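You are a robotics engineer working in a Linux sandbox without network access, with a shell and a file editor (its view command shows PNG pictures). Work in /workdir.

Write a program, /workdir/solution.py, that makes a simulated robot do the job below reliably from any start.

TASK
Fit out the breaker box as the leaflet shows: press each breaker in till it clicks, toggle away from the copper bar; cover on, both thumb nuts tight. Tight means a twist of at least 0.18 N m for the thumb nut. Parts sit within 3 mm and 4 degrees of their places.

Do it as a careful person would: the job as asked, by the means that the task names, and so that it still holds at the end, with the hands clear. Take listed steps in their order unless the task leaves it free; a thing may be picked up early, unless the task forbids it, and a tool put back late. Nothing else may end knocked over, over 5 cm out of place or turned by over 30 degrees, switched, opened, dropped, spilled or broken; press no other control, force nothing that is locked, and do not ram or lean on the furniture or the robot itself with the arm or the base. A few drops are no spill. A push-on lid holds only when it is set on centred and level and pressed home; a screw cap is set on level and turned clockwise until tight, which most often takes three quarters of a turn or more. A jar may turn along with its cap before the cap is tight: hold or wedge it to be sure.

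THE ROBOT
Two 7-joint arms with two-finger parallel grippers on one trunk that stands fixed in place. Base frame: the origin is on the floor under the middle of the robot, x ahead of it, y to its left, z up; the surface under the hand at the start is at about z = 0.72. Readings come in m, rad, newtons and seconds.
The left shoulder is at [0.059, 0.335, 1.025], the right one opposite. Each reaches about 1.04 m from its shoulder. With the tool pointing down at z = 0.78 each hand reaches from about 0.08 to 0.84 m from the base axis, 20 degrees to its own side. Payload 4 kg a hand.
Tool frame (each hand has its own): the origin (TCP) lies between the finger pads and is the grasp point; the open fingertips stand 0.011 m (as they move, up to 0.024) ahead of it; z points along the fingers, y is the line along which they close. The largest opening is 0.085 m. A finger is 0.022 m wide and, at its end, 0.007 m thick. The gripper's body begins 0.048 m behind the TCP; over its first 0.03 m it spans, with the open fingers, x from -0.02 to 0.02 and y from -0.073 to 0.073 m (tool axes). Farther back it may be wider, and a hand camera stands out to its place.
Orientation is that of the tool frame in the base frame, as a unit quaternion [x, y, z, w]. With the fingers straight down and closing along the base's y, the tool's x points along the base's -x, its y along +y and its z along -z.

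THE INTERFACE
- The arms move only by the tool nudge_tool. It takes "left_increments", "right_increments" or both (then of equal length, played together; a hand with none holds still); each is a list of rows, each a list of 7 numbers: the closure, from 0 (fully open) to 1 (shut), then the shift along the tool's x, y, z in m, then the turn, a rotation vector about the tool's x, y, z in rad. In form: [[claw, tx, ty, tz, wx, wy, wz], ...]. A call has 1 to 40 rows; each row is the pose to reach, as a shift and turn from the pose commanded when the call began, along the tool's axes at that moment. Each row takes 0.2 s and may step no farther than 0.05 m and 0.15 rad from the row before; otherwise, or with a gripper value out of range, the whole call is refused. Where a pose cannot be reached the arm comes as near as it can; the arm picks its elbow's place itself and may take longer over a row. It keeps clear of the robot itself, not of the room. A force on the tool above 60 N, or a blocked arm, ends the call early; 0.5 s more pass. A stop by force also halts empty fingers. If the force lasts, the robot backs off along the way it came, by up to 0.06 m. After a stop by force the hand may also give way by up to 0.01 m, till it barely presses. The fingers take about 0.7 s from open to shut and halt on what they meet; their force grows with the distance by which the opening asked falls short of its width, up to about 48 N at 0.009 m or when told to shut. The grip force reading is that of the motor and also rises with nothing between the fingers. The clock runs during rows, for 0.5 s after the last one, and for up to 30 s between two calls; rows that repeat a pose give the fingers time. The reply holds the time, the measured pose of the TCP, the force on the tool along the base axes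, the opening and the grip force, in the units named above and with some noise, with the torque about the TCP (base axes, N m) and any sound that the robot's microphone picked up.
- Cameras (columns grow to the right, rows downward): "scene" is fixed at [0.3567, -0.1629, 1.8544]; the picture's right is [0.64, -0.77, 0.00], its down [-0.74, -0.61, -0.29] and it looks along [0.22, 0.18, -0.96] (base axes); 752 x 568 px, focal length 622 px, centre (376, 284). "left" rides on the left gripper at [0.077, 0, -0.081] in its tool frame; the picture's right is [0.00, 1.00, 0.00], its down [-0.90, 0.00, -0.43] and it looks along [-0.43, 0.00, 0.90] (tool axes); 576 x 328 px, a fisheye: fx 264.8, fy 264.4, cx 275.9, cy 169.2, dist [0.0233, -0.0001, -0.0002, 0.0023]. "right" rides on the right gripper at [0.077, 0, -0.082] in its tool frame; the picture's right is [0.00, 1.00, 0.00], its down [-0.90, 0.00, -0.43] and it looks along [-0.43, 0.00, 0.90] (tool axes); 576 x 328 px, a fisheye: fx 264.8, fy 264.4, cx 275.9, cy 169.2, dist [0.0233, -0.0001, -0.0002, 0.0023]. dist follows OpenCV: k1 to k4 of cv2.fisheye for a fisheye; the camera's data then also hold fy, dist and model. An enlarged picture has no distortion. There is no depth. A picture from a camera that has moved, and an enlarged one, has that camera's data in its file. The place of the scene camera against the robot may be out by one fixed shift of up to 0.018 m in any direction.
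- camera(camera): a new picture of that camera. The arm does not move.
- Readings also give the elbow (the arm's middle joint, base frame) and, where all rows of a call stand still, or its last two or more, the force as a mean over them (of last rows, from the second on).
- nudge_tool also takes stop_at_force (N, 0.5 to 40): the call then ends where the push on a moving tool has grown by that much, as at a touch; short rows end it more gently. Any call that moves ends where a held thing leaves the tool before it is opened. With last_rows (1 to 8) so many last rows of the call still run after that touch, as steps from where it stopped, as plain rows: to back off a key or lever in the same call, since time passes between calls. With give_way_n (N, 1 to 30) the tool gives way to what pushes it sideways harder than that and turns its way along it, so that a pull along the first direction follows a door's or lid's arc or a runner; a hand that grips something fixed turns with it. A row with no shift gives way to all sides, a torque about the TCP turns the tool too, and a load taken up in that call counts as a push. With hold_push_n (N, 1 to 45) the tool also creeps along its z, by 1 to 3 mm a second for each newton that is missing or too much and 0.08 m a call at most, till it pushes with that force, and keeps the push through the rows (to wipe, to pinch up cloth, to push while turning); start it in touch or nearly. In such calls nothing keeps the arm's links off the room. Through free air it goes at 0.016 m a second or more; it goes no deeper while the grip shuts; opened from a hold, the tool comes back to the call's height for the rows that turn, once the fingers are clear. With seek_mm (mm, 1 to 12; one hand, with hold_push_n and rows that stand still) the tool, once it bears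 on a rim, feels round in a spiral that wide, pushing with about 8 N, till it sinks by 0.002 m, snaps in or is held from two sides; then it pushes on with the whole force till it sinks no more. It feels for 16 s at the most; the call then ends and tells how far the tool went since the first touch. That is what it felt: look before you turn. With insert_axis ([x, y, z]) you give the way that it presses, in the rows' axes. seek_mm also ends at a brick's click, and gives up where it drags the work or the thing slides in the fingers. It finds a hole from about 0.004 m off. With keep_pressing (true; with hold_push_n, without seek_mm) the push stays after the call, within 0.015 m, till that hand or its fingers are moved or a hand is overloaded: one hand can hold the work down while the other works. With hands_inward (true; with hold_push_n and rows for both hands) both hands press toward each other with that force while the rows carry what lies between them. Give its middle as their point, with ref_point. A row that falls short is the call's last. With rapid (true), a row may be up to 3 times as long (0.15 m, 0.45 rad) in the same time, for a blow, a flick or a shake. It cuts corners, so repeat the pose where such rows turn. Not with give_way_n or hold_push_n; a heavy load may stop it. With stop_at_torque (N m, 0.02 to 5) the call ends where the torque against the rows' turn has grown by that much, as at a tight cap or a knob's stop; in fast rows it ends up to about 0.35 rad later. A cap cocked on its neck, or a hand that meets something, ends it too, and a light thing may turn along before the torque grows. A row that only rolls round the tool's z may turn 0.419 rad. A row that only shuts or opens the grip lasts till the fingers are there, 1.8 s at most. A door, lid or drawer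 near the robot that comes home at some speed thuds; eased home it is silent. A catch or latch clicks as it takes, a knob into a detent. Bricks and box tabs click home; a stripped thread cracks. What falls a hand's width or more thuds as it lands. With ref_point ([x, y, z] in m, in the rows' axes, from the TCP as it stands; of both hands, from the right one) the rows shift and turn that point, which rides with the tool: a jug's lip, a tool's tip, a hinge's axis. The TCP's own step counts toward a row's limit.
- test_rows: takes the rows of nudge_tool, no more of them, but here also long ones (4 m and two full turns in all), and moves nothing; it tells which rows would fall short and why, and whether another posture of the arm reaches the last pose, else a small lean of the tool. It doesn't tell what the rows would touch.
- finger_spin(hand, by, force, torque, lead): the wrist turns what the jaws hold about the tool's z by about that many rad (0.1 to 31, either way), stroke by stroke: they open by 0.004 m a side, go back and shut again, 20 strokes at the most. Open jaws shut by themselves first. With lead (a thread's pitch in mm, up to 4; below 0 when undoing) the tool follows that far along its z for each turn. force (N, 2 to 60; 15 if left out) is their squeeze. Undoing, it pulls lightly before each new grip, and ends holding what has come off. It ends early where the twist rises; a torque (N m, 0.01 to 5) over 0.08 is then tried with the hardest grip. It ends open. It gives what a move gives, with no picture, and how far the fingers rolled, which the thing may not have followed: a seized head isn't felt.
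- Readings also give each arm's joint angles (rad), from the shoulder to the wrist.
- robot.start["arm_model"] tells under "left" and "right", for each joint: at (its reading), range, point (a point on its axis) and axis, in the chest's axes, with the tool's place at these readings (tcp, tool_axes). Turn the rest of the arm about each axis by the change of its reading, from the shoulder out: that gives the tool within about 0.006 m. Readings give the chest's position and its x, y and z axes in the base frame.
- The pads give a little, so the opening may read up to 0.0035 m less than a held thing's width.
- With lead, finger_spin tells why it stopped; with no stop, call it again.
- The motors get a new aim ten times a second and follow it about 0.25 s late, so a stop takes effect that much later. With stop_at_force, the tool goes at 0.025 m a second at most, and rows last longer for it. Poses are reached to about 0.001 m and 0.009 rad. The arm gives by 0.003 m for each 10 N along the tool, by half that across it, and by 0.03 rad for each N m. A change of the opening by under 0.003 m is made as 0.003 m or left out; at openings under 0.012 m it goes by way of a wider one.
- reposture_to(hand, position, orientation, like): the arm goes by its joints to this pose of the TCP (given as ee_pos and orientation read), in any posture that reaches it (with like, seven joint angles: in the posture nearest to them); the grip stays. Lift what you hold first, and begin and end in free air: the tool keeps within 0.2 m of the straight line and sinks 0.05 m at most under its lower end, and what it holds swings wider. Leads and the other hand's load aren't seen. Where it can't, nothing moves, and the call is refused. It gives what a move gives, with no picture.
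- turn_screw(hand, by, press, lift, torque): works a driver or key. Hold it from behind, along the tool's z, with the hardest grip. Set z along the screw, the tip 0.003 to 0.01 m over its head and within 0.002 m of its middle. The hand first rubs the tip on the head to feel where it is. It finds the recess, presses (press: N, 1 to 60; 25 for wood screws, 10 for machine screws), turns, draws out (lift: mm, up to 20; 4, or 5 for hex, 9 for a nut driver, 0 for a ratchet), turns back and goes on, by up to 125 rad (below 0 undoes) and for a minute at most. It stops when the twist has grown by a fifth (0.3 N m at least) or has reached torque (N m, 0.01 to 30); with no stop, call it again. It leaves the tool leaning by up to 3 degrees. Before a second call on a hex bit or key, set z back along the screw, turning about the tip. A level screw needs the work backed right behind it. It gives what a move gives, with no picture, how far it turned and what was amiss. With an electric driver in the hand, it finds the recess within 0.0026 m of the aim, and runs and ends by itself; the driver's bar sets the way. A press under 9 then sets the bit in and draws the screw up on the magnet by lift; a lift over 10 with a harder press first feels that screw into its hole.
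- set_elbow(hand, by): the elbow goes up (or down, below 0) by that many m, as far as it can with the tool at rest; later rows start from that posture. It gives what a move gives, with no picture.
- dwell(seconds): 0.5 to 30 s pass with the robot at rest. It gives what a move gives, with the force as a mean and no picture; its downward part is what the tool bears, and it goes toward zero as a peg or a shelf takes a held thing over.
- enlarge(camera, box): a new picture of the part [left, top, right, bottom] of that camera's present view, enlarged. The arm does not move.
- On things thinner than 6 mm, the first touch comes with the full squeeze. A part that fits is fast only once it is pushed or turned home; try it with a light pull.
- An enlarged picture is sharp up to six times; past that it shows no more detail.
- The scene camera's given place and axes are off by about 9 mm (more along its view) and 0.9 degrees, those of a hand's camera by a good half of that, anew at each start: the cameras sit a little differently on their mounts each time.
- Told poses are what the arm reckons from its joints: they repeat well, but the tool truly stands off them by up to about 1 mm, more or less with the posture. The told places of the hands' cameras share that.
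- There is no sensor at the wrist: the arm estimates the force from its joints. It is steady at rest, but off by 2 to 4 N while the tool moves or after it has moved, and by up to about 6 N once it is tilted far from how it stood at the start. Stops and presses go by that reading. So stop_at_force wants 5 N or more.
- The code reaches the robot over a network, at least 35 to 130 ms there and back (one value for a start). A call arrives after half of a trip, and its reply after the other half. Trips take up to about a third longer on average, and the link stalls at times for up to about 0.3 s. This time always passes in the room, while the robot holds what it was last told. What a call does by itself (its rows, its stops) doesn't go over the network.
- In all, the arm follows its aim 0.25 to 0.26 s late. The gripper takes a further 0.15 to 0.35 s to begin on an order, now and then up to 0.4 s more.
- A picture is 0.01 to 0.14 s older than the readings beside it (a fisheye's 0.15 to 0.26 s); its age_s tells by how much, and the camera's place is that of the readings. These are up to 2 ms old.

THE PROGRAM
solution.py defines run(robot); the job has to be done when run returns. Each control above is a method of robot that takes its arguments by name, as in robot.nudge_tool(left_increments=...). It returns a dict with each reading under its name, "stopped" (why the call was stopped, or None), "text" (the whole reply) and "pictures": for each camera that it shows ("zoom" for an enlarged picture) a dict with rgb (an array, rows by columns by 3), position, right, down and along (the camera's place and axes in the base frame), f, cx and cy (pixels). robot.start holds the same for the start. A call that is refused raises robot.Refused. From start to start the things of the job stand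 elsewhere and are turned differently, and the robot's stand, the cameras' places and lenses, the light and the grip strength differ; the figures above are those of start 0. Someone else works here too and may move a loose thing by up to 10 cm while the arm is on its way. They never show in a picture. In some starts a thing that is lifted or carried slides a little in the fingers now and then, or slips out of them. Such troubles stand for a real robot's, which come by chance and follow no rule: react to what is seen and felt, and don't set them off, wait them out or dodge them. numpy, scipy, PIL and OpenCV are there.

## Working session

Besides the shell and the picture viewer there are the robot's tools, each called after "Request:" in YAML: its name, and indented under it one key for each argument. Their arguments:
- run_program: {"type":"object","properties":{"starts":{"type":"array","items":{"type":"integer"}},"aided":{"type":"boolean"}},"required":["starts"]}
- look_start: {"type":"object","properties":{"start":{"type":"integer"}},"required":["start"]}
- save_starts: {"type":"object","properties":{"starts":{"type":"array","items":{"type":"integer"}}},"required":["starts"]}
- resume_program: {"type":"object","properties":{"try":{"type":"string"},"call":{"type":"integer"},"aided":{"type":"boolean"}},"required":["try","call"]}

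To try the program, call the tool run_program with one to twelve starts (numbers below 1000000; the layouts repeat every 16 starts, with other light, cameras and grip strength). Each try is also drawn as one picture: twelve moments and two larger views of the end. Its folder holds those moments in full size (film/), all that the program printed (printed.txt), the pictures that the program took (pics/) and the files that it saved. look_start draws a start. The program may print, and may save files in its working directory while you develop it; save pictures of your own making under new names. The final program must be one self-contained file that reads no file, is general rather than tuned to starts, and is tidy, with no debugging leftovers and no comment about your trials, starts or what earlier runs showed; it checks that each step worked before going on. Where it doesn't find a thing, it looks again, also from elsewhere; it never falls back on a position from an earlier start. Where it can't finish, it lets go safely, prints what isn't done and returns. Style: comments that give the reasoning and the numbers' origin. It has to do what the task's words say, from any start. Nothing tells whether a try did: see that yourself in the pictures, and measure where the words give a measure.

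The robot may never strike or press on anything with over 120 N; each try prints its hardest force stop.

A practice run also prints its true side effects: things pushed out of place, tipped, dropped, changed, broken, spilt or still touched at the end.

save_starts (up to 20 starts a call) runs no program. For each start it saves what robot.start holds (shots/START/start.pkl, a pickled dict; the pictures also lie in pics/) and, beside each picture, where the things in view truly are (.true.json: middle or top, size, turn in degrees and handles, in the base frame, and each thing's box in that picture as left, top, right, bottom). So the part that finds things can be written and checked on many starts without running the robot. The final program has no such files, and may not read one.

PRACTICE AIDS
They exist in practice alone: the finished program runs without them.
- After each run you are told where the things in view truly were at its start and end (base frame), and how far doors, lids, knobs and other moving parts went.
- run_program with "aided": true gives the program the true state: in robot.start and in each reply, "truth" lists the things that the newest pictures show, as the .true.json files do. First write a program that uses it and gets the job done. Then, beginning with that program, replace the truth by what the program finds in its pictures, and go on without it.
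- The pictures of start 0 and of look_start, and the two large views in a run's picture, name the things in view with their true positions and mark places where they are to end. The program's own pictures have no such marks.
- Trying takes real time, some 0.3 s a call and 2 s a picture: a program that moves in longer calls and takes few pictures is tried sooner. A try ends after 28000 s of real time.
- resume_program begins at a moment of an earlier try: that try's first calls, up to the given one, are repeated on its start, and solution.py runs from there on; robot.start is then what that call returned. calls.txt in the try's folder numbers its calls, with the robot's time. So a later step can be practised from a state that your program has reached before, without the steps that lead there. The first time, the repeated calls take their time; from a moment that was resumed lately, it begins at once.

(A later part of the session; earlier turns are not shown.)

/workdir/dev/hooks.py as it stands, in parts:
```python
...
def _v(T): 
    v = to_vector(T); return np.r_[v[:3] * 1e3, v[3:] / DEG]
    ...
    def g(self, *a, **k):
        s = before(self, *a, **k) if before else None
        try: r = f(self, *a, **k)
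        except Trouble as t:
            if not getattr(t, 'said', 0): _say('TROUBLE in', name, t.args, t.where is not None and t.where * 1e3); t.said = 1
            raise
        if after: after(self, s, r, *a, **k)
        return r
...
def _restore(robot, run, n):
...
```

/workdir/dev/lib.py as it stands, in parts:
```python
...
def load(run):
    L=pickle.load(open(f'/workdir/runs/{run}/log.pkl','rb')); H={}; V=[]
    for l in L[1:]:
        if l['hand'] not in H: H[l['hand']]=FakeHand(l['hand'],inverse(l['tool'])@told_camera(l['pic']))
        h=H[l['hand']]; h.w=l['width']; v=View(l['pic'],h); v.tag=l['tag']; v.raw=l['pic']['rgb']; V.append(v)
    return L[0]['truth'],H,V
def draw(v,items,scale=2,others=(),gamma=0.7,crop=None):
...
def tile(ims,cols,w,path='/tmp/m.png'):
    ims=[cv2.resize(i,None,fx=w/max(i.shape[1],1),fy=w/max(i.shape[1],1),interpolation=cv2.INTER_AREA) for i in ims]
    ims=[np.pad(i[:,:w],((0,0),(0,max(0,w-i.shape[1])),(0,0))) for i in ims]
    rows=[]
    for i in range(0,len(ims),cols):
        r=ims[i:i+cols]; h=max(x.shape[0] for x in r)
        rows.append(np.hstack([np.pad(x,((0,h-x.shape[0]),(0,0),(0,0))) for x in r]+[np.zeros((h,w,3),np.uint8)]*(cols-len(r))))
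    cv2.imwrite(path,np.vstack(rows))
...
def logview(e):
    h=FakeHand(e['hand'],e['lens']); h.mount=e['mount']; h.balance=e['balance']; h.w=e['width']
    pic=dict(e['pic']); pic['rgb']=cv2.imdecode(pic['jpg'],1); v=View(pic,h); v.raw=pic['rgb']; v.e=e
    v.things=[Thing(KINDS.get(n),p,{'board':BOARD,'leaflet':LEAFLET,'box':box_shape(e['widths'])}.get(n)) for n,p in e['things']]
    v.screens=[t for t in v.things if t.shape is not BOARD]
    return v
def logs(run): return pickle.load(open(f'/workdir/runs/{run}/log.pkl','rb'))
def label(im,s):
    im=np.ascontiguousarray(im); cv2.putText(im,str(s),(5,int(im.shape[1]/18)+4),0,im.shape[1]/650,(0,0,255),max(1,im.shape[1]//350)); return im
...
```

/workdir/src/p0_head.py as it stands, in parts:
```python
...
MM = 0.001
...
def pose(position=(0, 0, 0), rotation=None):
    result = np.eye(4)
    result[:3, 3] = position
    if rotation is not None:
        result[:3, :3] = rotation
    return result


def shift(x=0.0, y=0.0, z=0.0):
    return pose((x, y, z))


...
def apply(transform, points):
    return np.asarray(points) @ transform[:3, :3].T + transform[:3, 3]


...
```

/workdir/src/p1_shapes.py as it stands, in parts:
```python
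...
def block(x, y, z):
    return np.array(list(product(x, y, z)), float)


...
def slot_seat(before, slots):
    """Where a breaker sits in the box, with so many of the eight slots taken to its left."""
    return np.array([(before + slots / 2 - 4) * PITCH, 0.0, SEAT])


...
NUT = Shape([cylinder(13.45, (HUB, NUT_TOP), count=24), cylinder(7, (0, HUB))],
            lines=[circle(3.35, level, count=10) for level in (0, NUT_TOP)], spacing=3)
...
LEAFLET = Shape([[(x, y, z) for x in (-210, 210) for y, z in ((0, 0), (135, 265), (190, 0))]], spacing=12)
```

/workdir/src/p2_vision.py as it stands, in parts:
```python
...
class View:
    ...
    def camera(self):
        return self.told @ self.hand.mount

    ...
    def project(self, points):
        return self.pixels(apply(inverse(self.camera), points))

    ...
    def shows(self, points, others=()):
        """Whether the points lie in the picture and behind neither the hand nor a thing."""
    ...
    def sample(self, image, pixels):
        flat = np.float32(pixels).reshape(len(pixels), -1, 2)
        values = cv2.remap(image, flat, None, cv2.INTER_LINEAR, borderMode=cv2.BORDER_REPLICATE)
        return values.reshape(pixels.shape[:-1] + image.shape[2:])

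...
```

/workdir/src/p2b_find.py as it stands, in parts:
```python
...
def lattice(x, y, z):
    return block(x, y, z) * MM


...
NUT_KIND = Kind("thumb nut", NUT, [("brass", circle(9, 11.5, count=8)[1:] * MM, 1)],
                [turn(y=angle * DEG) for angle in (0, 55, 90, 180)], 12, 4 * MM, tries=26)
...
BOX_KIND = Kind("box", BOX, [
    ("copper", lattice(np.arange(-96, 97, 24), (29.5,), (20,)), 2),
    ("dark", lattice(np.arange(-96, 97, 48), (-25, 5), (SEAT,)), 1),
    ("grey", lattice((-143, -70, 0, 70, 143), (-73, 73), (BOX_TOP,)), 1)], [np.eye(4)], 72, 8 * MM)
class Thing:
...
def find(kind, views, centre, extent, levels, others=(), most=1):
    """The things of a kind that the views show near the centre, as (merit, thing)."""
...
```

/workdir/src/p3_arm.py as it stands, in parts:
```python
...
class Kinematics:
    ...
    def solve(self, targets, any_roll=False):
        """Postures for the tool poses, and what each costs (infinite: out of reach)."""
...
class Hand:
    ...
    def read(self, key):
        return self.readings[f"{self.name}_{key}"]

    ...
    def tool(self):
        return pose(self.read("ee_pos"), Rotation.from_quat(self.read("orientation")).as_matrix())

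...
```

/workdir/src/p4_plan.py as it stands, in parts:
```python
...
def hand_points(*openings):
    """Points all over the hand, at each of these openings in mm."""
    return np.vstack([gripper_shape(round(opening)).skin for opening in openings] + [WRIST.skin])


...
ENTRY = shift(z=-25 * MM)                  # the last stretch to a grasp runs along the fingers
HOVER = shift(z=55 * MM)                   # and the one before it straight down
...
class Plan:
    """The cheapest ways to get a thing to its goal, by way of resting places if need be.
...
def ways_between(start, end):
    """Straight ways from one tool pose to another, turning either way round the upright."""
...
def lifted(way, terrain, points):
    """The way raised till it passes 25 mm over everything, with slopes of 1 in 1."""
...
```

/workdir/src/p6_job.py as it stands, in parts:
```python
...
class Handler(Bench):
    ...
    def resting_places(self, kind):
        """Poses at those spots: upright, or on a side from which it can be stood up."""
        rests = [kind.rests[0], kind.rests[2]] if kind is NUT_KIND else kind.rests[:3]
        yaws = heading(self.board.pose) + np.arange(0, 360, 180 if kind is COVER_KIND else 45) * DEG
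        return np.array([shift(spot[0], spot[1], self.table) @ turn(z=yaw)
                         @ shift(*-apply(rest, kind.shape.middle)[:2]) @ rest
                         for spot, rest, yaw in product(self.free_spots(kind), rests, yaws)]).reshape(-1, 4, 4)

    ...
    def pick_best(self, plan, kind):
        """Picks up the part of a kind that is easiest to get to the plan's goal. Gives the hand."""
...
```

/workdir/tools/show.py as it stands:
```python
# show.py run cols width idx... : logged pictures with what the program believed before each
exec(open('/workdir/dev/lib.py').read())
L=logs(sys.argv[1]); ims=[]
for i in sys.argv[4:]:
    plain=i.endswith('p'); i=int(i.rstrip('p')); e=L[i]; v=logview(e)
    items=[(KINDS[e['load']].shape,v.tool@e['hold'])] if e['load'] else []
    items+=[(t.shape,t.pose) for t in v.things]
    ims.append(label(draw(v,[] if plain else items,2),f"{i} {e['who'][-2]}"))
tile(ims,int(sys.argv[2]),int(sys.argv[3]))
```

```bash
cd /workdir; cat > dev/off.py <<'EOF'
# offline: the whole dev build, without a robot
import os, pickle
os.chdir('/tmp')
_src=''.join(open(f'/workdir/src/{f}').read() for f in sorted(os.listdir('/workdir/src')) if f.endswith('.py'))+open('/workdir/dev/hooks.py').read()
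exec(compile(_src,'sol','exec'))
class NoRobot:
    class Refused(Exception): pass
def offjob(run,n): return _restore(NoRobot(),run,n)
EOF
cat > /tmp/t20.py <<'EOF'
exec(open('/workdir/dev/off.py').read())
np.set_printoptions(precision=2)
for run,n in (('011_start19',432),('011_start29',205)):
    job=offjob(run,n); kind=job.wanted[0]
    seat=shift(*slot_seat(sum(job.widths),kind.slots)*MM); goal=job.box.pose@seat
    plan=Plan(job.hands,job.terrain(),kind,goal,job.resting_places(kind))
    got=[]
    job.pick=lambda h,t,g: got.append((h,t,g))
    job.pick_best(plan,kind); h,t,g=got[0]
    target=HOVER@t.pose@g.tool@ENTRY
    print(run,h.name,_v(target),target[:3,2],h.kinematics.solve([target,t.pose@g.tool]))
    terrain,points=job.terrain(),hand_points(85)
    for way in ways_between(h.commanded,target):
        w=lifted(way,terrain,points); j,c=h.kinematics.solve(w,any_roll=True)
        print(np.c_[w[:,:3,3],j,c][::2])
EOF
python3 /tmp/t20.py
```

```text
011_start19 left [515.68 246.49 828.61  43.54 139.35 -13.73] [ 0.47 -0.33 -0.82] (array([[ 0.19,  0.56,  0.33,  2.31, -1.96,  0.58, -0.61],
       [ 0.29,  0.83,  0.43,  2.29, -2.2 ,  0.79, -0.42]]), array([2.08, 2.34]))
[[ 0.45  0.3   1.05 -0.13  0.22 -0.26  1.61  0.05  1.32  1.44  0.54]
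 [ 0.46  0.3   1.04 -0.14  0.21 -0.25  1.65  0.03  1.24  1.66  0.56]
 [ 0.46  0.29  1.02 -0.16  0.21 -0.25  1.73 -0.    1.12  1.88  0.57]
 [ 0.47  0.29  1.   -0.17  0.21 -0.26  1.8  -0.04  1.    2.11  0.58]
 [ 0.47  0.28  0.98 -0.19  0.22 -0.26  1.88 -0.08  0.87  2.35  0.58]
 [ 0.48  0.28  0.96 -0.21  0.23 -0.27  1.95 -0.13  0.74  2.6   0.9 ]
 [ 0.49  0.27  0.94 -0.25  0.26 -0.3   2.02 -0.18  0.6   2.86  1.81]
 [ 0.49  0.27  0.92 -0.3   0.3  -0.36  2.08 -0.25  0.46  3.13  2.73]
 [ 0.5   0.26  0.9  -0.37  0.36 -0.43  2.14 -0.32  0.35 -2.85   inf]
 [ 0.5   0.26  0.88 -0.29  0.39 -0.31  2.2  -0.83  0.35 -2.13   inf]
 [ 0.51  0.25  0.86 -0.03  0.44  0.02  2.26 -1.62  0.35 -1.14   inf]
 [ 0.52  0.25  0.84  0.16  0.53  0.28  2.3  -1.91  0.53 -0.65  2.03]]
[[ 0.45  0.3   1.05 -0.13  0.22 -0.26  1.61  0.05  1.32  1.44  0.54]
 [ 0.45  0.3   1.04 -0.14  0.21 -0.26  1.63  0.04  1.27  1.23  0.55]
 [ 0.46  0.29  1.03 -0.15  0.21 -0.25  1.68  0.02  1.2   1.02  0.56]
 [ 0.46  0.29  1.02 -0.16  0.21 -0.25  1.72  0.    1.13  0.81  0.57]
 [ 0.46  0.29  1.01 -0.16  0.21 -0.26  1.77 -0.02  1.06  0.6   0.57]
 [ 0.47  0.29  1.   -0.17  0.21 -0.26  1.81 -0.04  0.99  0.4   0.57]
 [ 0.47  0.28  0.98 -0.18  0.22 -0.26  1.85 -0.06  0.91  0.2   0.58]
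 [ 0.47  0.28  0.97 -0.19  0.23 -0.26  1.9  -0.08  0.83  0.01  0.57]
 [ 0.48  0.28  0.96 -0.21  0.24 -0.27  1.94 -0.11  0.75 -0.18  0.57]
 [ 0.48  0.27  0.95 -0.22  0.25 -0.28  1.98 -0.14  0.68 -0.37  0.77]
 [ 0.49  0.27  0.94 -0.25  0.27 -0.3   2.02 -0.18  0.59 -0.55  1.  ]
 [ 0.49  0.27  0.92 -0.28  0.29 -0.33  2.06 -0.22  0.51 -0.73  1.22]
 [ 0.49  0.27  0.91 -0.32  0.32 -0.38  2.09 -0.25  0.42 -0.91  1.43]
 [ 0.5   0.26  0.9  -0.37  0.35 -0.44  2.13 -0.27  0.35 -1.09   inf]
 [ 0.5   0.26  0.89 -0.35  0.38 -0.4   2.16 -0.45  0.35 -1.12   inf]
 [ 0.5   0.26  0.88 -0.28  0.4  -0.31  2.2  -0.83  0.35 -0.96   inf]
 [ 0.51  0.25  0.86 -0.11  0.42 -0.09  2.23 -1.39  0.35 -0.62   inf]
 [ 0.51  0.25  0.85 -0.03  0.46  0.03  2.26 -1.71  0.35 -0.52  2.18]
 [ 0.51  0.25  0.84  0.13  0.51  0.24  2.29 -1.87  0.49 -0.58  2.04]]
011_start29 left [611.57 402.43 813.82 135.65 -28.6   72.57] [ 0.7  -0.51 -0.5 ] (array([[-0.67,  0.93, -0.09,  1.99, -1.76,  0.91,  2.69],
       [-0.62,  1.11, -0.1 ,  1.91, -1.87,  0.92,  2.82]]), array([1.23, 1.47]))
[[ 0.45  0.3   1.05 -0.13  0.22 -0.26  1.61  0.06  1.32  1.43  0.54]
 [ 0.47  0.31  1.04 -0.19  0.2  -0.23  1.67 -0.01  1.18  1.41  0.57]
 [ 0.49  0.32  1.01 -0.26  0.21 -0.2   1.78 -0.12  0.98  1.42  0.58]
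 [ 0.51  0.34  0.98 -0.35  0.24 -0.2   1.88 -0.28  0.79  1.51  0.57]
 [ 0.53  0.35  0.95 -0.49  0.31 -0.25  1.97 -0.53  0.62  1.68  0.8 ]
 [ 0.54  0.36  0.93 -0.7   0.43 -0.41  2.03 -0.8   0.48  1.91  1.1 ]
 [ 0.56  0.37  0.9  -0.91  0.61 -0.62  2.06 -1.08  0.35  2.19   inf]
 [ 0.58  0.38  0.87 -0.61  0.67 -0.1   2.07 -1.6   0.72  2.6   1.19]
 [ 0.6   0.4   0.84 -0.63  0.82 -0.07  2.03 -1.72  0.87  2.66  1.22]]
[[ 0.45  0.3   1.05 -0.13  0.22 -0.26  1.61  0.06  1.32  1.43  0.54]
 [ 0.46  0.3   1.05 -0.15  0.21 -0.25  1.63  0.04  1.27  1.68  0.55]
 [ 0.46  0.31  1.04 -0.17  0.21 -0.24  1.67  0.01  1.2   1.94  0.56]
 [ 0.47  0.31  1.03 -0.19  0.21 -0.23  1.7  -0.02  1.14  2.19  0.56]
 [ 0.48  0.32  1.02 -0.22  0.21 -0.22  1.74 -0.05  1.07  2.46  0.58]
 [ 0.48  0.32  1.01 -0.25  0.22 -0.21  1.77 -0.09  1.    2.73  1.12]
 [ 0.49  0.33  1.   -0.27  0.23 -0.2   1.81 -0.14  0.93  3.    1.67]
 [ 0.5   0.33  0.99 -0.3   0.23 -0.2   1.84 -0.19  0.86 -2.99  1.65]
 [ 0.5   0.33  0.98 -0.34  0.25 -0.2   1.88 -0.25  0.79 -2.7   1.04]
 [ 0.51  0.34  0.97 -0.38  0.27 -0.21  1.91 -0.33  0.73 -2.39  0.58]
 [ 0.52  0.34  0.96 -0.43  0.29 -0.23  1.94 -0.41  0.67 -2.07  0.69]
 [ 0.52  0.35  0.95 -0.48  0.32 -0.26  1.97 -0.5   0.61 -1.73  0.82]
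 [ 0.53  0.35  0.94 -0.55  0.35 -0.3   2.   -0.6   0.56 -1.39  0.95]
 [ 0.54  0.36  0.93 -0.63  0.39 -0.36  2.02 -0.7   0.5  -1.05  1.06]
 [ 0.54  0.36  0.92 -0.74  0.45 -0.48  2.04 -0.76  0.44 -0.73  1.16]
 [ 0.55  0.36  0.91 -0.88  0.54 -0.65  2.05 -0.73  0.35 -0.48   inf]
 [ 0.56  0.37  0.9  -0.88  0.58 -0.61  2.06 -0.97  0.35  0.     inf]
 [ 0.56  0.37  0.89 -0.88  0.62 -0.57  2.07 -1.18  0.36  0.47  1.57]
 [ 0.57  0.38  0.88 -0.69  0.61 -0.27  2.08 -1.46  0.56  0.95  1.22]
 [ 0.58  0.38  0.87 -0.6   0.65 -0.11  2.08 -1.57  0.68  1.29  0.99]
 [ 0.58  0.39  0.86 -0.58  0.7  -0.06  2.07 -1.64  0.76  1.59  0.86]
 [ 0.59  0.39  0.85 -0.59  0.76 -0.04  2.06 -1.69  0.82  1.88  0.86]
 [ 0.6   0.39  0.84 -0.61  0.81 -0.05  2.04 -1.72  0.86  2.16  0.83]
 [ 0.6   0.4   0.83 -0.64  0.87 -0.07  2.02 -1.74  0.89  2.42  0.8 ]
 [ 0.61  0.4   0.82 -0.67  0.92 -0.09  1.99 -1.75  0.91  2.68  1.2 ]]
```

```bash
cd /workdir; grep -h "STOCK \[" runs/011_start19/log.txt | head -3 | cut -c1-420; grep -h "STOCK \[" runs/011_start29/log.txt | head -3 | cut -c1-420; cat > /tmp/t21.py <<'EOF'
exec(open('/workdir/dev/lib.py').read())
ims=[]
for run,pt in (('011_start19',(1.008,-0.336,0.746)),('011_start29',(0.927,-0.610,0.746))):
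    L=logs(run); seen={}
    for e in L[:40]:
        for t in e['truth'] or []:
            if 'nut' in t['name']: seen[t['name']]=t['centre']
    print(run,seen)
    for pt in [pt]+list(seen.values()):
        c=[]
        for i,e in enumerate(L[:45]):
            if e['who'][-3]!='sweep': continue
            v=logview(e); p=np.array([pt])
            if v.shows(p)[0]: c.append((np.linalg.norm(v.camera[:3,3]-p[0]),i,v))
        for d,i,v in sorted(c,key=lambda x:x[0])[:2]:
            px=v.project(np.array([pt]))[0].astype(int); im=np.pad(v.raw,((60,60),(60,60),(0,0)))[px[1]:px[1]+120,px[0]:px[0]+120,::-1]
            ims.append(label(cv2.resize(im,None,fx=3,fy=3,interpolation=cv2.INTER_CUBIC),f'{run[-2:]} {i} {pt[0]:.2f} {pt[1]:.2f}'))
tile(ims,6,250)
EOF
python3 /tmp/t21.py
```

```text
   59.0 STOCK [('dou', [759, 465, 757], 90), ('gro', [660, 229, 745], 92), ('gro', [631, 477, 743], 95), ('sin', [551, 369, 744], 90), ('sin', [698, 289, 745], 90), ('sin', [525, 240, 744], 90), ('sin', [658, 387, 744], 90), ('cov', [595, -310, 754], 0), ('thu', [817, -350, 733], 90)] missing ['thumb nut']
  132.8 STOCK [('dou', [759, 465, 757], 90), ('gro', [660, 229, 745], 90), ('gro', [632, 477, 743], 96), ('sin', [551, 369, 744], 90), ('sin', [698, 289, 744], 90), ('sin', [525, 240, 745], 90), ('sin', [658, 387, 745], 90), ('cov', [595, -310, 754], 0), ('thu', [817, -350, 733], 85), ('thu', [1008, -336, 746], 90)] missing []
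  415.0 STOCK [('gro', [661, 228, 744], 91), ('sin', [551, 369, 744], 90), ('sin', [699, 288, 744], 90), ('sin', [526, 239, 744], 90), ('cov', [595, -310, 754], 0), ('thu', [817, -350, 733], 85), ('thu', [1008, -336, 746], 90), ('sin', [657, 391, 743], 90)] missing []
   62.9 STOCK [('dou', [691, 250, 757], 90), ('gro', [603, 187, 744], 90), ('sin', [799, 176, 746], 87), ('sin', [628, 389, 740], 95), ('sin', [661, 123, 744], 90), ('cov', [596, -410, 754], 0), ('thu', [813, -387, 730], 58), ('thu', [751, -223, 740], 0)] missing ['single breaker', 'ground-fault breaker']
  132.0 STOCK [('dou', [691, 251, 757], 90), ('gro', [604, 187, 745], 90), ('sin', [799, 177, 745], 90), ('sin', [628, 389, 740], 95), ('sin', [661, 124, 745], 90), ('cov', [595, -410, 754], 0), ('thu', [750, -222, 741], 0), ('gro', [461, 83, 742], 105), ('sin', [457, 203, 739], 103), ('thu', [927, -610, 746], 90)] missing []
  432.5 STOCK [('gro', [603, 187, 745], 90), ('sin', [799, 177, 745], 90), ('sin', [628, 389, 739], 94), ('cov', [595, -410, 754], 0), ('thu', [750, -222, 741], 0), ('sin', [457, 203, 739], 103), ('thu', [927, -610, 746], 90)] missing []
011_start19 {'thumb nut': [0.816, -0.351, 0.733]}
011_start29 {'thumb nut': [0.811, -0.385, 0.733]}
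```

View /tmp/m.png

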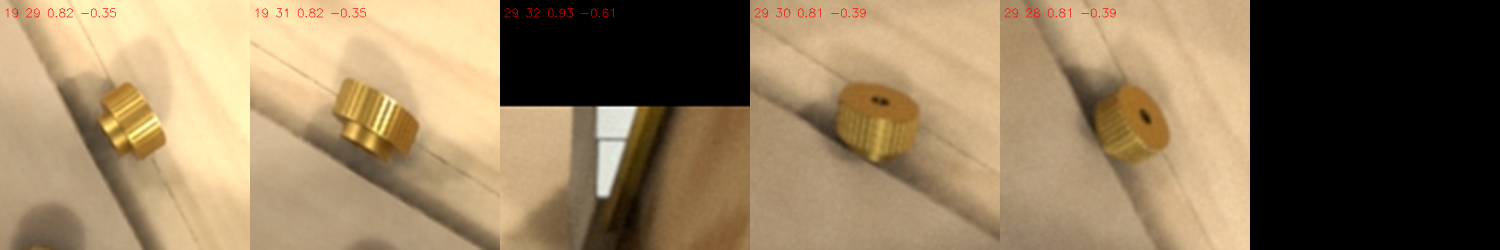

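```bash
cd /workdir; cat > /tmp/t22.py <<'EOF'
exec(open('/workdir/dev/lib.py').read())
ims=[]
for run in ('011_start19','011_start29','011_start17'):
    L=logs(run); seen={}
    for e in L[:45]:
        for t in e['truth'] or []:
            if 'nut' in t['name']: seen[tuple(np.round(t['centre'],2))]=t
    print(run,[(t['centre'],t.get('size')) for t in seen.values()])
    for t in seen.values():
        pt=t['centre']; c=[]
        for i,e in enumerate(L[:45]):
            if e['who'][-3]!='sweep': continue
            v=logview(e); p=np.array([pt])
            if v.shows(p)[0]: c.append((np.linalg.norm(v.camera[:3,3]-p[0]),i,v))
        c=sorted(c,key=lambda x:x[0])[:4]
        r=find(NUT_KIND,[x[2] for x in c],np.array(pt),(0.03,0.03),[0.727],[]); print(len(c),[(round(a,2),b.middle*1e3,b.pose[:3,2]) for a,b in r])
        for d,i,v in c[:3]:
            px=v.project(np.array([pt]))[0].astype(int)
            im=draw(v,[(NUT,r[0][1].pose)] if r else [],5,gamma=1)
            im=np.pad(im,((200,200),(200,200),(0,0)))[px[1]*5:px[1]*5+400,px[0]*5:px[0]*5+400]
            ims.append(label(im,f'{run[-2:]} {i} {pt[0]:.2f} {pt[1]:.2f}'))
tile(ims,6,300)
EOF
python3 /tmp/t22.py
```

```text
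011_start19 [([0.758, -0.385, 0.74], [0.026, 0.026, 0.017]), ([0.816, -0.351, 0.733], [0.026, 0.026, 0.017])]
4 [(np.float64(0.93), array([ 757.75, -384.69,  740.88]), array([0.04, 0.02, 1.  ]))]
4 [(np.float64(0.88), array([ 816.58, -350.02,  733.6 ]), array([0.99, 0.06, 0.09]))]
011_start29 [([0.75, -0.223, 0.74], [0.026, 0.026, 0.017]), ([0.811, -0.385, 0.733], [0.026, 0.026, 0.017])]
4 [(np.float64(0.86), array([ 749.51, -222.21,  740.89]), array([ 0.07, -0.03,  1.  ]))]
4 [(np.float64(0.64), array([ 807.16, -383.85,  736.35]), array([ 1.  , -0.03,  0.07]))]
011_start17 [([0.734, -0.071, 0.74], [0.026, 0.026, 0.017]), ([0.765, -0.21, 0.74], [0.026, 0.026, 0.017])]
4 [(np.float64(0.78), array([733.9 , -73.02, 738.21]), array([-0.09, -0.  ,  1.  ]))]
4 [(np.float64(0.76), array([ 764.6 , -212.05,  741.37]), array([-0.08,  0.01,  1.  ]))]
```

View /tmp/m.png

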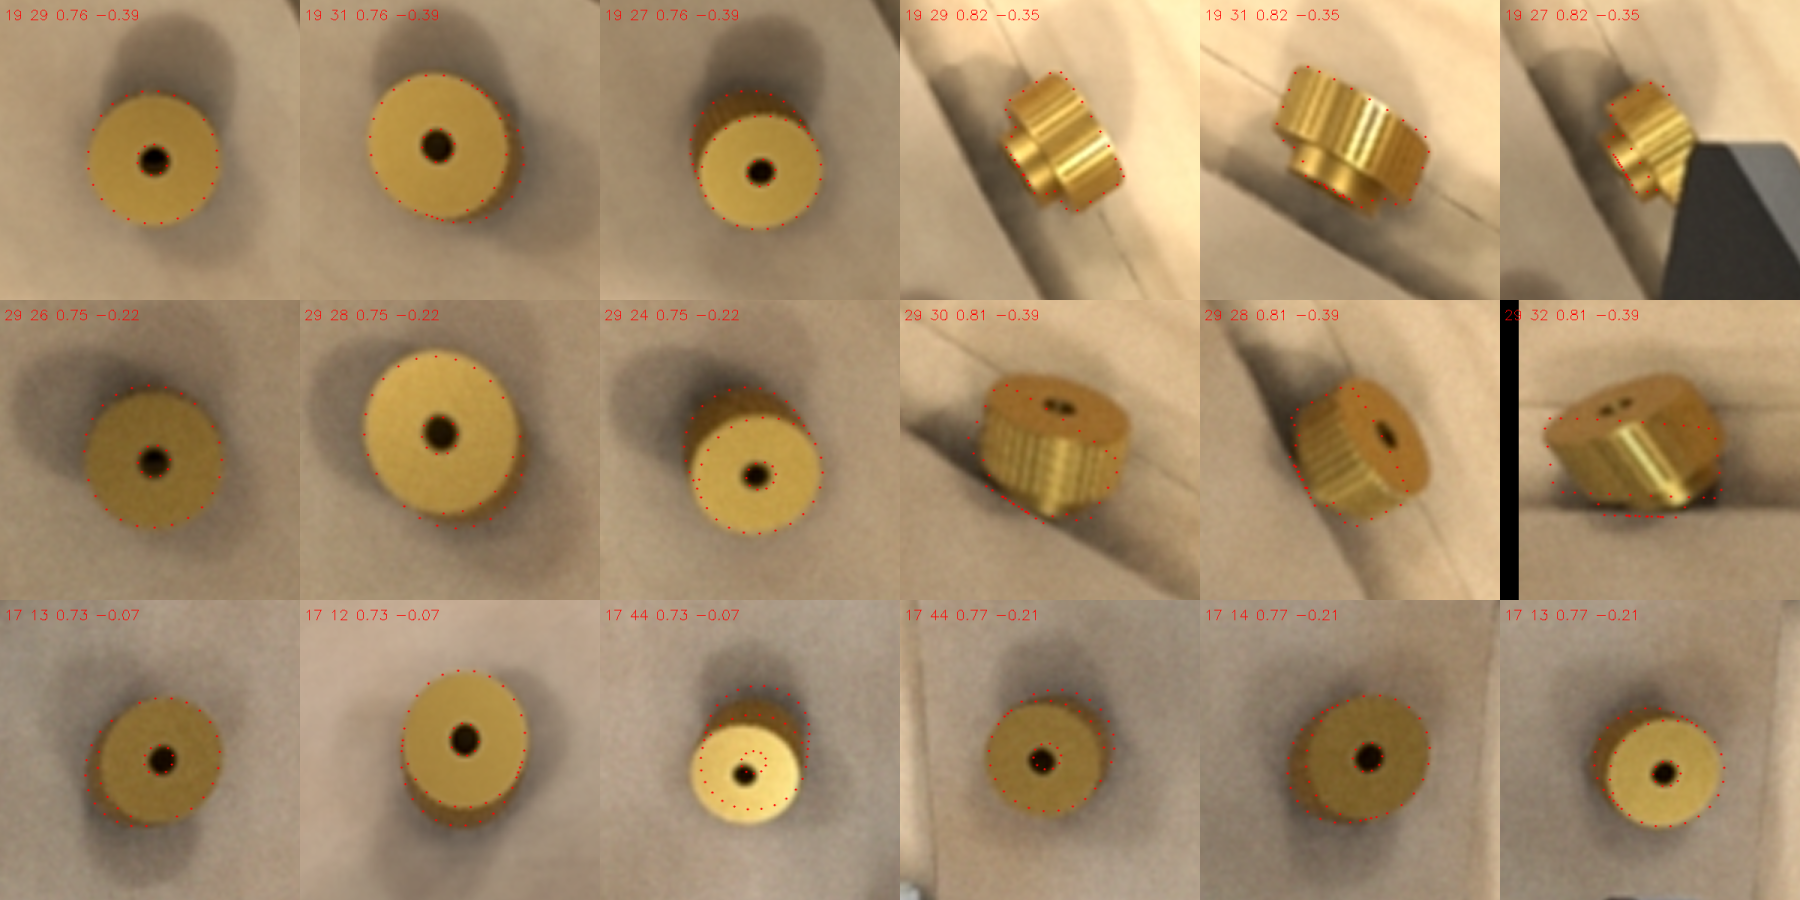

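```bash
cd /workdir; cat /tmp/t7.py | head -40; ls -la runs/*/log.pkl | awk '{print $5,$9}'
```

```text
exec(open('/workdir/dev/lib.py').read())
SURE=0.3
M=pickle.load(open('/tmp/mounts.pkl','rb'))
for s in map(int,sys.argv[1:]):
    truth,H,V=load(f'008_start{s}')
    for n,h in H.items():
        h.mount,B=M[s,n]; vs=[v for v in V if v.hand is h and v.tag=='box']
        P=apply(B,lattice((-140,-120,120,140),(-9,9),(66,))); c=np.median(np.vstack([v.sample(v.rgb,v.project(P))[v.shows(P)] for v in vs]),0); h.balance=np.float32(c.mean()/c)
    box=Thing(BOX_KIND,B); leaf=Thing(None,B@shift(0.04,0.21,-.012),LEAFLET)
    vs=[v for v in V if v.tag in('survey',)]; things=[]; line=[]
    for kind,most in ((COVER_KIND,1),(DOUBLE,1),(GROUND_FAULT,2),(SINGLE,4),(NUT_KIND,2)):
        t=time.time(); r=find(kind,vs,B[:2,3]+[.03,0],(.27,.6),(.735,) if len(kind.rests)==1 else (.727,),[box,leaf],most=most+1); t=time.time()-t
        o=[]
        for val,th in r:
            tr=min((x for x in truth if kind.name.split()[0] in x['name'] and 'board' not in x['name']),key=lambda x:np.linalg.norm(x['centre']-th.middle))
            o.append(f"{val:.2f}:{np.linalg.norm(th.middle-tr['centre'])*1e3:.0f}{np.degrees(np.arccos(th.pose[2,2]))-tr['tilt']:+.0f}"); things.append(th)
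        line+=[kind.name[:3].upper(),f'{t:.0f}s',*o]
    print(s,*line)
13578442 runs/003_start15/log.pkl
26607668 runs/004_start15/log.pkl
5149357 runs/005_start12/log.pkl
13019490 runs/006_start14/log.pkl
5007598 runs/007_start14/log.pkl
11083986 runs/008_start0/log.pkl
11083986 runs/008_start1/log.pkl
11083986 runs/008_start2/log.pkl
11083986 runs/008_start3/log.pkl
11084119 runs/008_start4/log.pkl
11083986 runs/008_start5/log.pkl
11084119 runs/008_start6/log.pkl
11083986 runs/008_start7/log.pkl
93484540 runs/009_start0/log.pkl
108989468 runs/010_start17/log.pkl
88799658 runs/010_start19/log.pkl
194124079 runs/010_start29/log.pkl
51518678 runs/011_start17/log.pkl
49308144 runs/011_start19/log.pkl
26911666 runs/011_start29/log.pkl
```

```bash
cd /workdir; cat >> dev/lib.py <<'EOF'
def surveys(names=None):
    """(name, views, truth, box, screens) of the first sweep of logged runs"""
    M=pickle.load(open('/workdir/dev/mounts.pkl','rb'))
    import glob,os
    for run in names or sorted(os.path.basename(os.path.dirname(p)) for p in glob.glob('/workdir/runs/0[01]*/log.pkl')):
        if run<'008': continue
        if run[:3]=='008':
            s=int(run[9:]); truth,H,V=load(run)
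            for n,h in H.items():
                h.mount,B=M[s,n]; vs=[v for v in V if v.hand is h and v.tag=='box']
                P=apply(B,lattice((-140,-120,120,140),(-9,9),(66,))); c=np.median(np.vstack([v.sample(v.rgb,v.project(P))[v.shows(P)] for v in vs]),0); h.balance=np.float32(c.mean()/c)
            vs=[v for v in V if v.tag=='survey']
        else:
            L=logs(run); es=[e for e in L if e['who'][-3]=='sweep'][:8]; vs=[logview(e) for e in es]; B=es[0]['things'][0][1]
            truth=list({(t['name'],tuple(np.round(t['centre'],2))):t for e in es for t in e['truth'] or []}.values())
        yield run,vs,truth,B,[Thing(BOX_KIND,B),Thing(None,B@shift(0.04,0.21,-.012),LEAFLET)]
EOF
cp /tmp/mounts.pkl dev/mounts.pkl
cat > /tmp/t23.py <<'EOF'
exec(open('/workdir/dev/lib.py').read())
def feats(c):
    r,g,b=c.T
    return np.c_[(2*g-r-b)/(r+20),(g-b)/(g+b+20),(r-g)/(r+g+20),g]
np.set_printoptions(precision=2)
for run,vs,truth,B,scr in surveys():
    nuts=np.array([t['centre'] for t in truth if 'nut' in t['name']]); pos=[];neg=[]
    for v in vs:
        rgb=v.rgb*v.hand.balance
        P=(nuts[:,None]+lattice((-5,5),(-5,5),(3,))).reshape(-1,3); P=P[v.shows(P,scr)]
        if len(P): pos.append(v.sample(rgb,v.project(P)))
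        G=block(np.arange(.33,.9,.01),np.arange(-.6,.62,.01),(.73,)); G=G[np.linalg.norm(G[:,None]-nuts,axis=2).min(1)>.035]; G=G[v.shows(G,scr)]
        neg.append(v.sample(rgb,v.project(G)))
    p,n=feats(np.vstack(pos)),feats(np.vstack(neg))
    print(run[2:],'old',np.percentile(p[:,0],[5,25,50]),np.percentile(n[:,0],[50,99,99.9]),'sat',np.percentile(p[:,1],[5,25,50]),np.percentile(n[:,1],[50,99,99.9]),'rg',np.percentile(p[:,2],[5,95]),np.percentile(n[n[:,1]>.25,2],[5,50,95]) if (n[:,1]>.25).any() else '')
EOF
python3 /tmp/t23.py
```

```text
8_start0 old [0.09 0.11 0.13] [0.   0.04 0.12] sat [0.33 0.34 0.37] [0.1  0.14 0.18] rg [0.11 0.17] [0.11 0.17 0.18]
8_start1 old [0.14 0.15 0.18] [0.01 0.06 0.71] sat [0.19 0.28 0.31] [0.1  0.2  0.26] rg [0.03 0.14] [0.13 0.16 0.18]
8_start2 old [0.12 0.13 0.13] [0.01 0.07 0.12] sat [0.23 0.31 0.32] [0.1  0.13 0.16] rg [0.05 0.15] 
8_start3 old [0.07 0.1  0.12] [0.01 0.04 0.1 ] sat [0.3  0.35 0.35] [0.1  0.14 0.21] rg [0.11 0.19] [0.11 0.16 0.17]
8_start4 old [0.06 0.12 0.13] [0.01 0.08 0.14] sat [0.29 0.32 0.33] [0.1  0.22 0.26] rg [0.12 0.19] [0.17 0.18 0.2 ]
8_start5 old [0.11 0.14 0.15] [0.01 0.04 0.49] sat [0.25 0.31 0.33] [0.1  0.14 0.22] rg [0.06 0.14] [0.11 0.16 0.18]
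8_start6 old [0.1  0.12 0.17] [0.   0.04 0.12] sat [0.31 0.33 0.35] [0.11 0.14 0.19] rg [0.09 0.17] [0.15 0.17 0.19]
8_start7 old [-0.02 -0.01  0.01] [0.01 0.05 0.09] sat [-0.01 -0.    0.02] [0.09 0.2  0.23] rg [-0.    0.14] [0.16 0.17 0.17]
9_start0 old [0.1  0.13 0.14] [0.   0.05 0.13] sat [0.25 0.34 0.35] [0.09 0.14 0.19] rg [0.05 0.16] [0.16 0.16 0.17]
0_start17 old [0.13 0.14 0.16] [0.01 0.09 0.21] sat [0.3  0.32 0.34] [0.1  0.15 0.27] rg [0.11 0.14] [0.14 0.17 0.19]
0_start19 old [0.09 0.11 0.13] [0.01 0.06 0.11] sat [0.26 0.33 0.37] [0.1  0.14 0.24] rg [0.1  0.19] [0.15 0.17 0.19]
0_start29 old [-0.01  0.13  0.15] [-0.    0.04  0.11] sat [0.01 0.18 0.29] [0.1  0.14 0.19] rg [0.01 0.13] [0.14 0.15 0.17]
1_start17 old [0.13 0.15 0.17] [0.01 0.09 0.2 ] sat [0.3  0.32 0.34] [0.1  0.15 0.28] rg [0.11 0.14] [0.11 0.17 0.19]
1_start19 old [0.09 0.11 0.12] [0.01 0.06 0.11] sat [0.24 0.33 0.37] [0.1  0.14 0.25] rg [0.09 0.2 ] [0.16 0.18 0.19]
1_start29 old [0.02 0.12 0.14] [-0.    0.04  0.12] sat [0.02 0.18 0.29] [0.1  0.14 0.19] rg [0.01 0.13] [0.11 0.13 0.17]
```

```bash
cd /workdir; for r in runs/009* runs/010* runs/011*; do echo $r picks $(grep -c "sf20\|'stop_at_force': 20" $r/log.txt); grep -B3 "left the tool\|slipped" $r/log.txt | grep -v " pic \|confirm\|hold True\|^--\|SET_ASIDE" | sed -e "s/{'stop_at_force': \([0-9]*\)}/sf\1/" -e 's/  */ /g' | cut -c1-130; done 2>&1 | head -80
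```

```text
runs/009_start0 picks 0
 763.2 hold 0.73 0.73 1 [ 0. -0. -0.4 -0.1 1.9 0.2]
 769.5 #394 nudge_ l {} p [384.7 134.7 785.1] F [ 1.5 0.2 -1.4] w 62.1 stopped in row 7 (left hand): the held thing left the tool;
 769.5 TROUBLE in move ('the single breaker slipped out of the left hand', array([0.4, 0.1, 0.8]))
 1201.0 hold 0.8 0.8 1 [ 2.3 -0. -4.9 0. 4.7 -0. ]
 1202.6 #648 nudge_ r sf6 p [377.6 131.6 761.8] F [1. 2.1 3.8] w 0.0 stopped in row 1 (right hand): the force on the tool changed 
 1202.6 TROUBLE in set_aside ('the thumb nut slipped out of the right hand', array([0.4, 0.1, 0.7]))
runs/010_start17 picks 19
runs/010_start19 picks 21
runs/010_start29 picks 42
runs/011_start17 picks 33
 211.0 #94 nudge_ l sf8 p [384.2 -19.5 795.5] F [-0.5 0.5 1.1] w 54.4 
 214.1 #96 nudge_ l sf20 p [384.7 -19.5 815.7] F [-1.1 0.9 -0.4] w 32.0 row 1 (left hand): the held thing left the tool
 215.3 TROUBLE in mind_load ('the ground-fault breaker slipped in the left hand',) [384.6 -19.4 777.8]
 215.3 FREE_HANDS 34.6
 216.9 #98 nudge_ l sf20 p [385. -19.3 846.2] F [ 0.4 -1.2 -0.2] w 0.0 row 1 (left hand): the held thing left the tool
 218.1 TROUBLE in mind_load ('the ground-fault breaker slipped in the left hand',) [384.9 -19.2 808.3]
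 341.6 #155 nudge_ r {} p [387.2 -87.3 798.6] F [1.4 1. 0.8] w 22.8 row 12 (right hand): the held thing left the tool
 342.8 TROUBLE in mind_load ('the single breaker slipped in the right hand',) [380. -90.5 794.3]
 620.2 #285 nudge_ l sf20 p [384.9 -79.9 831. ] F [ 0.3 -0.3 -1.9] w 39.9 
 621.9 #287 nudge_ l {} p [418.3 -60.6 846.3] F [0.6 0.7 1.7] w 24.0 row 6 (left hand): the held thing left the tool
 623.1 TROUBLE in mind_load ('the ground-fault breaker slipped in the left hand',) [418.4 -60.1 808.5]
runs/011_start19 picks 26
 397.2 #181 nudge_ l sf8 p [652. 422.6 759.7] F [ 1.2 -0.1 0.4] w 54.5 
 401.4 #183 nudge_ l sf20 p [651.4 423. 795.7] F [ 1.2 0.2 -0.4] w 0.0 row 2 (left hand): the held thing left the tool
 402.6 TROUBLE in mind_load ('the single breaker slipped in the left hand',) [658.3 385.9 781.1]
 512.3 #228 nudge_ l sf8 p [525.7 401. 756.9] F [ 1.4 0.2 -0.2] w 53.9 
 516.8 #230 nudge_ l sf20 p [524.7 400.4 791.9] F [ 1.1 0.6 -1.5] w 28.4 row 2 (left hand): the held thing left the tool
 518.0 TROUBLE in mind_load ('the single breaker slipped in the left hand',) [549.8 368.5 780.1]
 579.0 #256 nudge_ l sf8 p [384.7 -69.5 795.4] F [ 1.1 -1.5 0.2] w 54.5 
 582.6 #258 nudge_ l sf20 p [384.2 -70. 819.6] F [ 1.7 -1.9 -1.7] w 29.3 row 1 (left hand): the held thing left the tool
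 583.9 TROUBLE in mind_load ('the single breaker slipped in the left hand',) [384.2 -70.1 781.7]
 731.1 #323 nudge_ l {} p [384.5 49.3 786.9] F [ 2.1 -2.1 -1.2] w 58.3 row 7 (left hand): the held thing left the tool
 732.3 TROUBLE in mind_load ('the ground-fault breaker slipped in the left hand',) [381.2 53.5 779.6]
runs/011_start29 picks 8
```

```bash
cd /workdir; awk '$1>=850 && $1<=938' runs/011_start19/log.txt | grep " pic \|hold " | cut -c1-110; python3 - <<'EOF'
exec(open('/workdir/dev/lib.py').read())
L=logs('011_start19')
print([(i,e['who'][-2]) for i,e in enumerate(L) if e['load']=='ground-fault breaker'])
EOF
```

```text
  855.2 #377 pic 99 r check_hold g
  855.2  hold True 0.79 0.79 1 [-0.6 -0.   0.1  0.2  0.5 -0.1]
  859.4 #380 pic 100 r aim g
  859.4  hold True 0.92 0.92 1 [-0.3  0.   3.8  0.1  0.4  0. ]
  863.2 #382 pic 101 r aim g
  863.2  hold True 0.93 0.93 1 [-0.5  0.   4.1  0.1  0.7  0.1]
  867.6 #384 pic 102 r check_hold g
  867.6  hold True 0.91 0.91 1 [-0.4  0.   3.9  0.   0.3  0.1]
  871.6 #386 pic 103 r check_hold g
  871.6  hold True 0.61 0.67 140 [-0.4 -0.   4.1 -0.   0.2  0.1]
  884.5 #392 pic 104 r pick g
  893.4 #397 pic 105 r check_hold g
  893.4  hold True 0.56 0.71 140 [  8.8  -0.1  -0.9   0.  -25.2  -0.1]
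  903.1 #400 pic 106 r check_hold g
  903.1  hold True 0.45 0.84 140 [-0.2 -0.  -0.1  0.   0.1  0.1]
  910.6 #402 pic 107 r check_hold g
  910.6  hold True 0.71 0.71 1 [-0.4 -0.   0.1  0.1  0.2  0.2]
  928.5 #409 pic 108 l pick g
  937.8 #414 pic 109 l check_hold g
  937.8  hold True 0.7 0.7 1 [ 0.  -0.   0.1 -0.1  0.2 -0. ]
[(44, 'check_hold'), (45, 'check_hold'), (47, 'check_hold'), (48, 'check_hold'), (49, 'check_hold'), (52, 'check_hold'), (53, 'aim'), (54, 'aim'), (82, 'check_hold'), (83, 'check_hold'), (85, 'check_hold'), (89, 'check_hold'), (90, 'check_hold'), (92, 'check_hold'), (93, 'aim'), (94, 'check_hold'), (95, 'check_hold'), (96, 'check_hold'), (97, 'check_hold'), (99, 'check_hold'), (100, 'aim'), (101, 'aim'), (102, 'check_hold'), (103, 'check_hold'), (105, 'check_hold'), (106, 'check_hold'), (107, 'check_hold'), (109, 'check_hold'), (110, 'aim'), (111, 'aim')]
```

```bash
cd /workdir; python3 tools/show.py 011_start19 3 600 99 103 105 106 107 109
```

```text
(no output)
```

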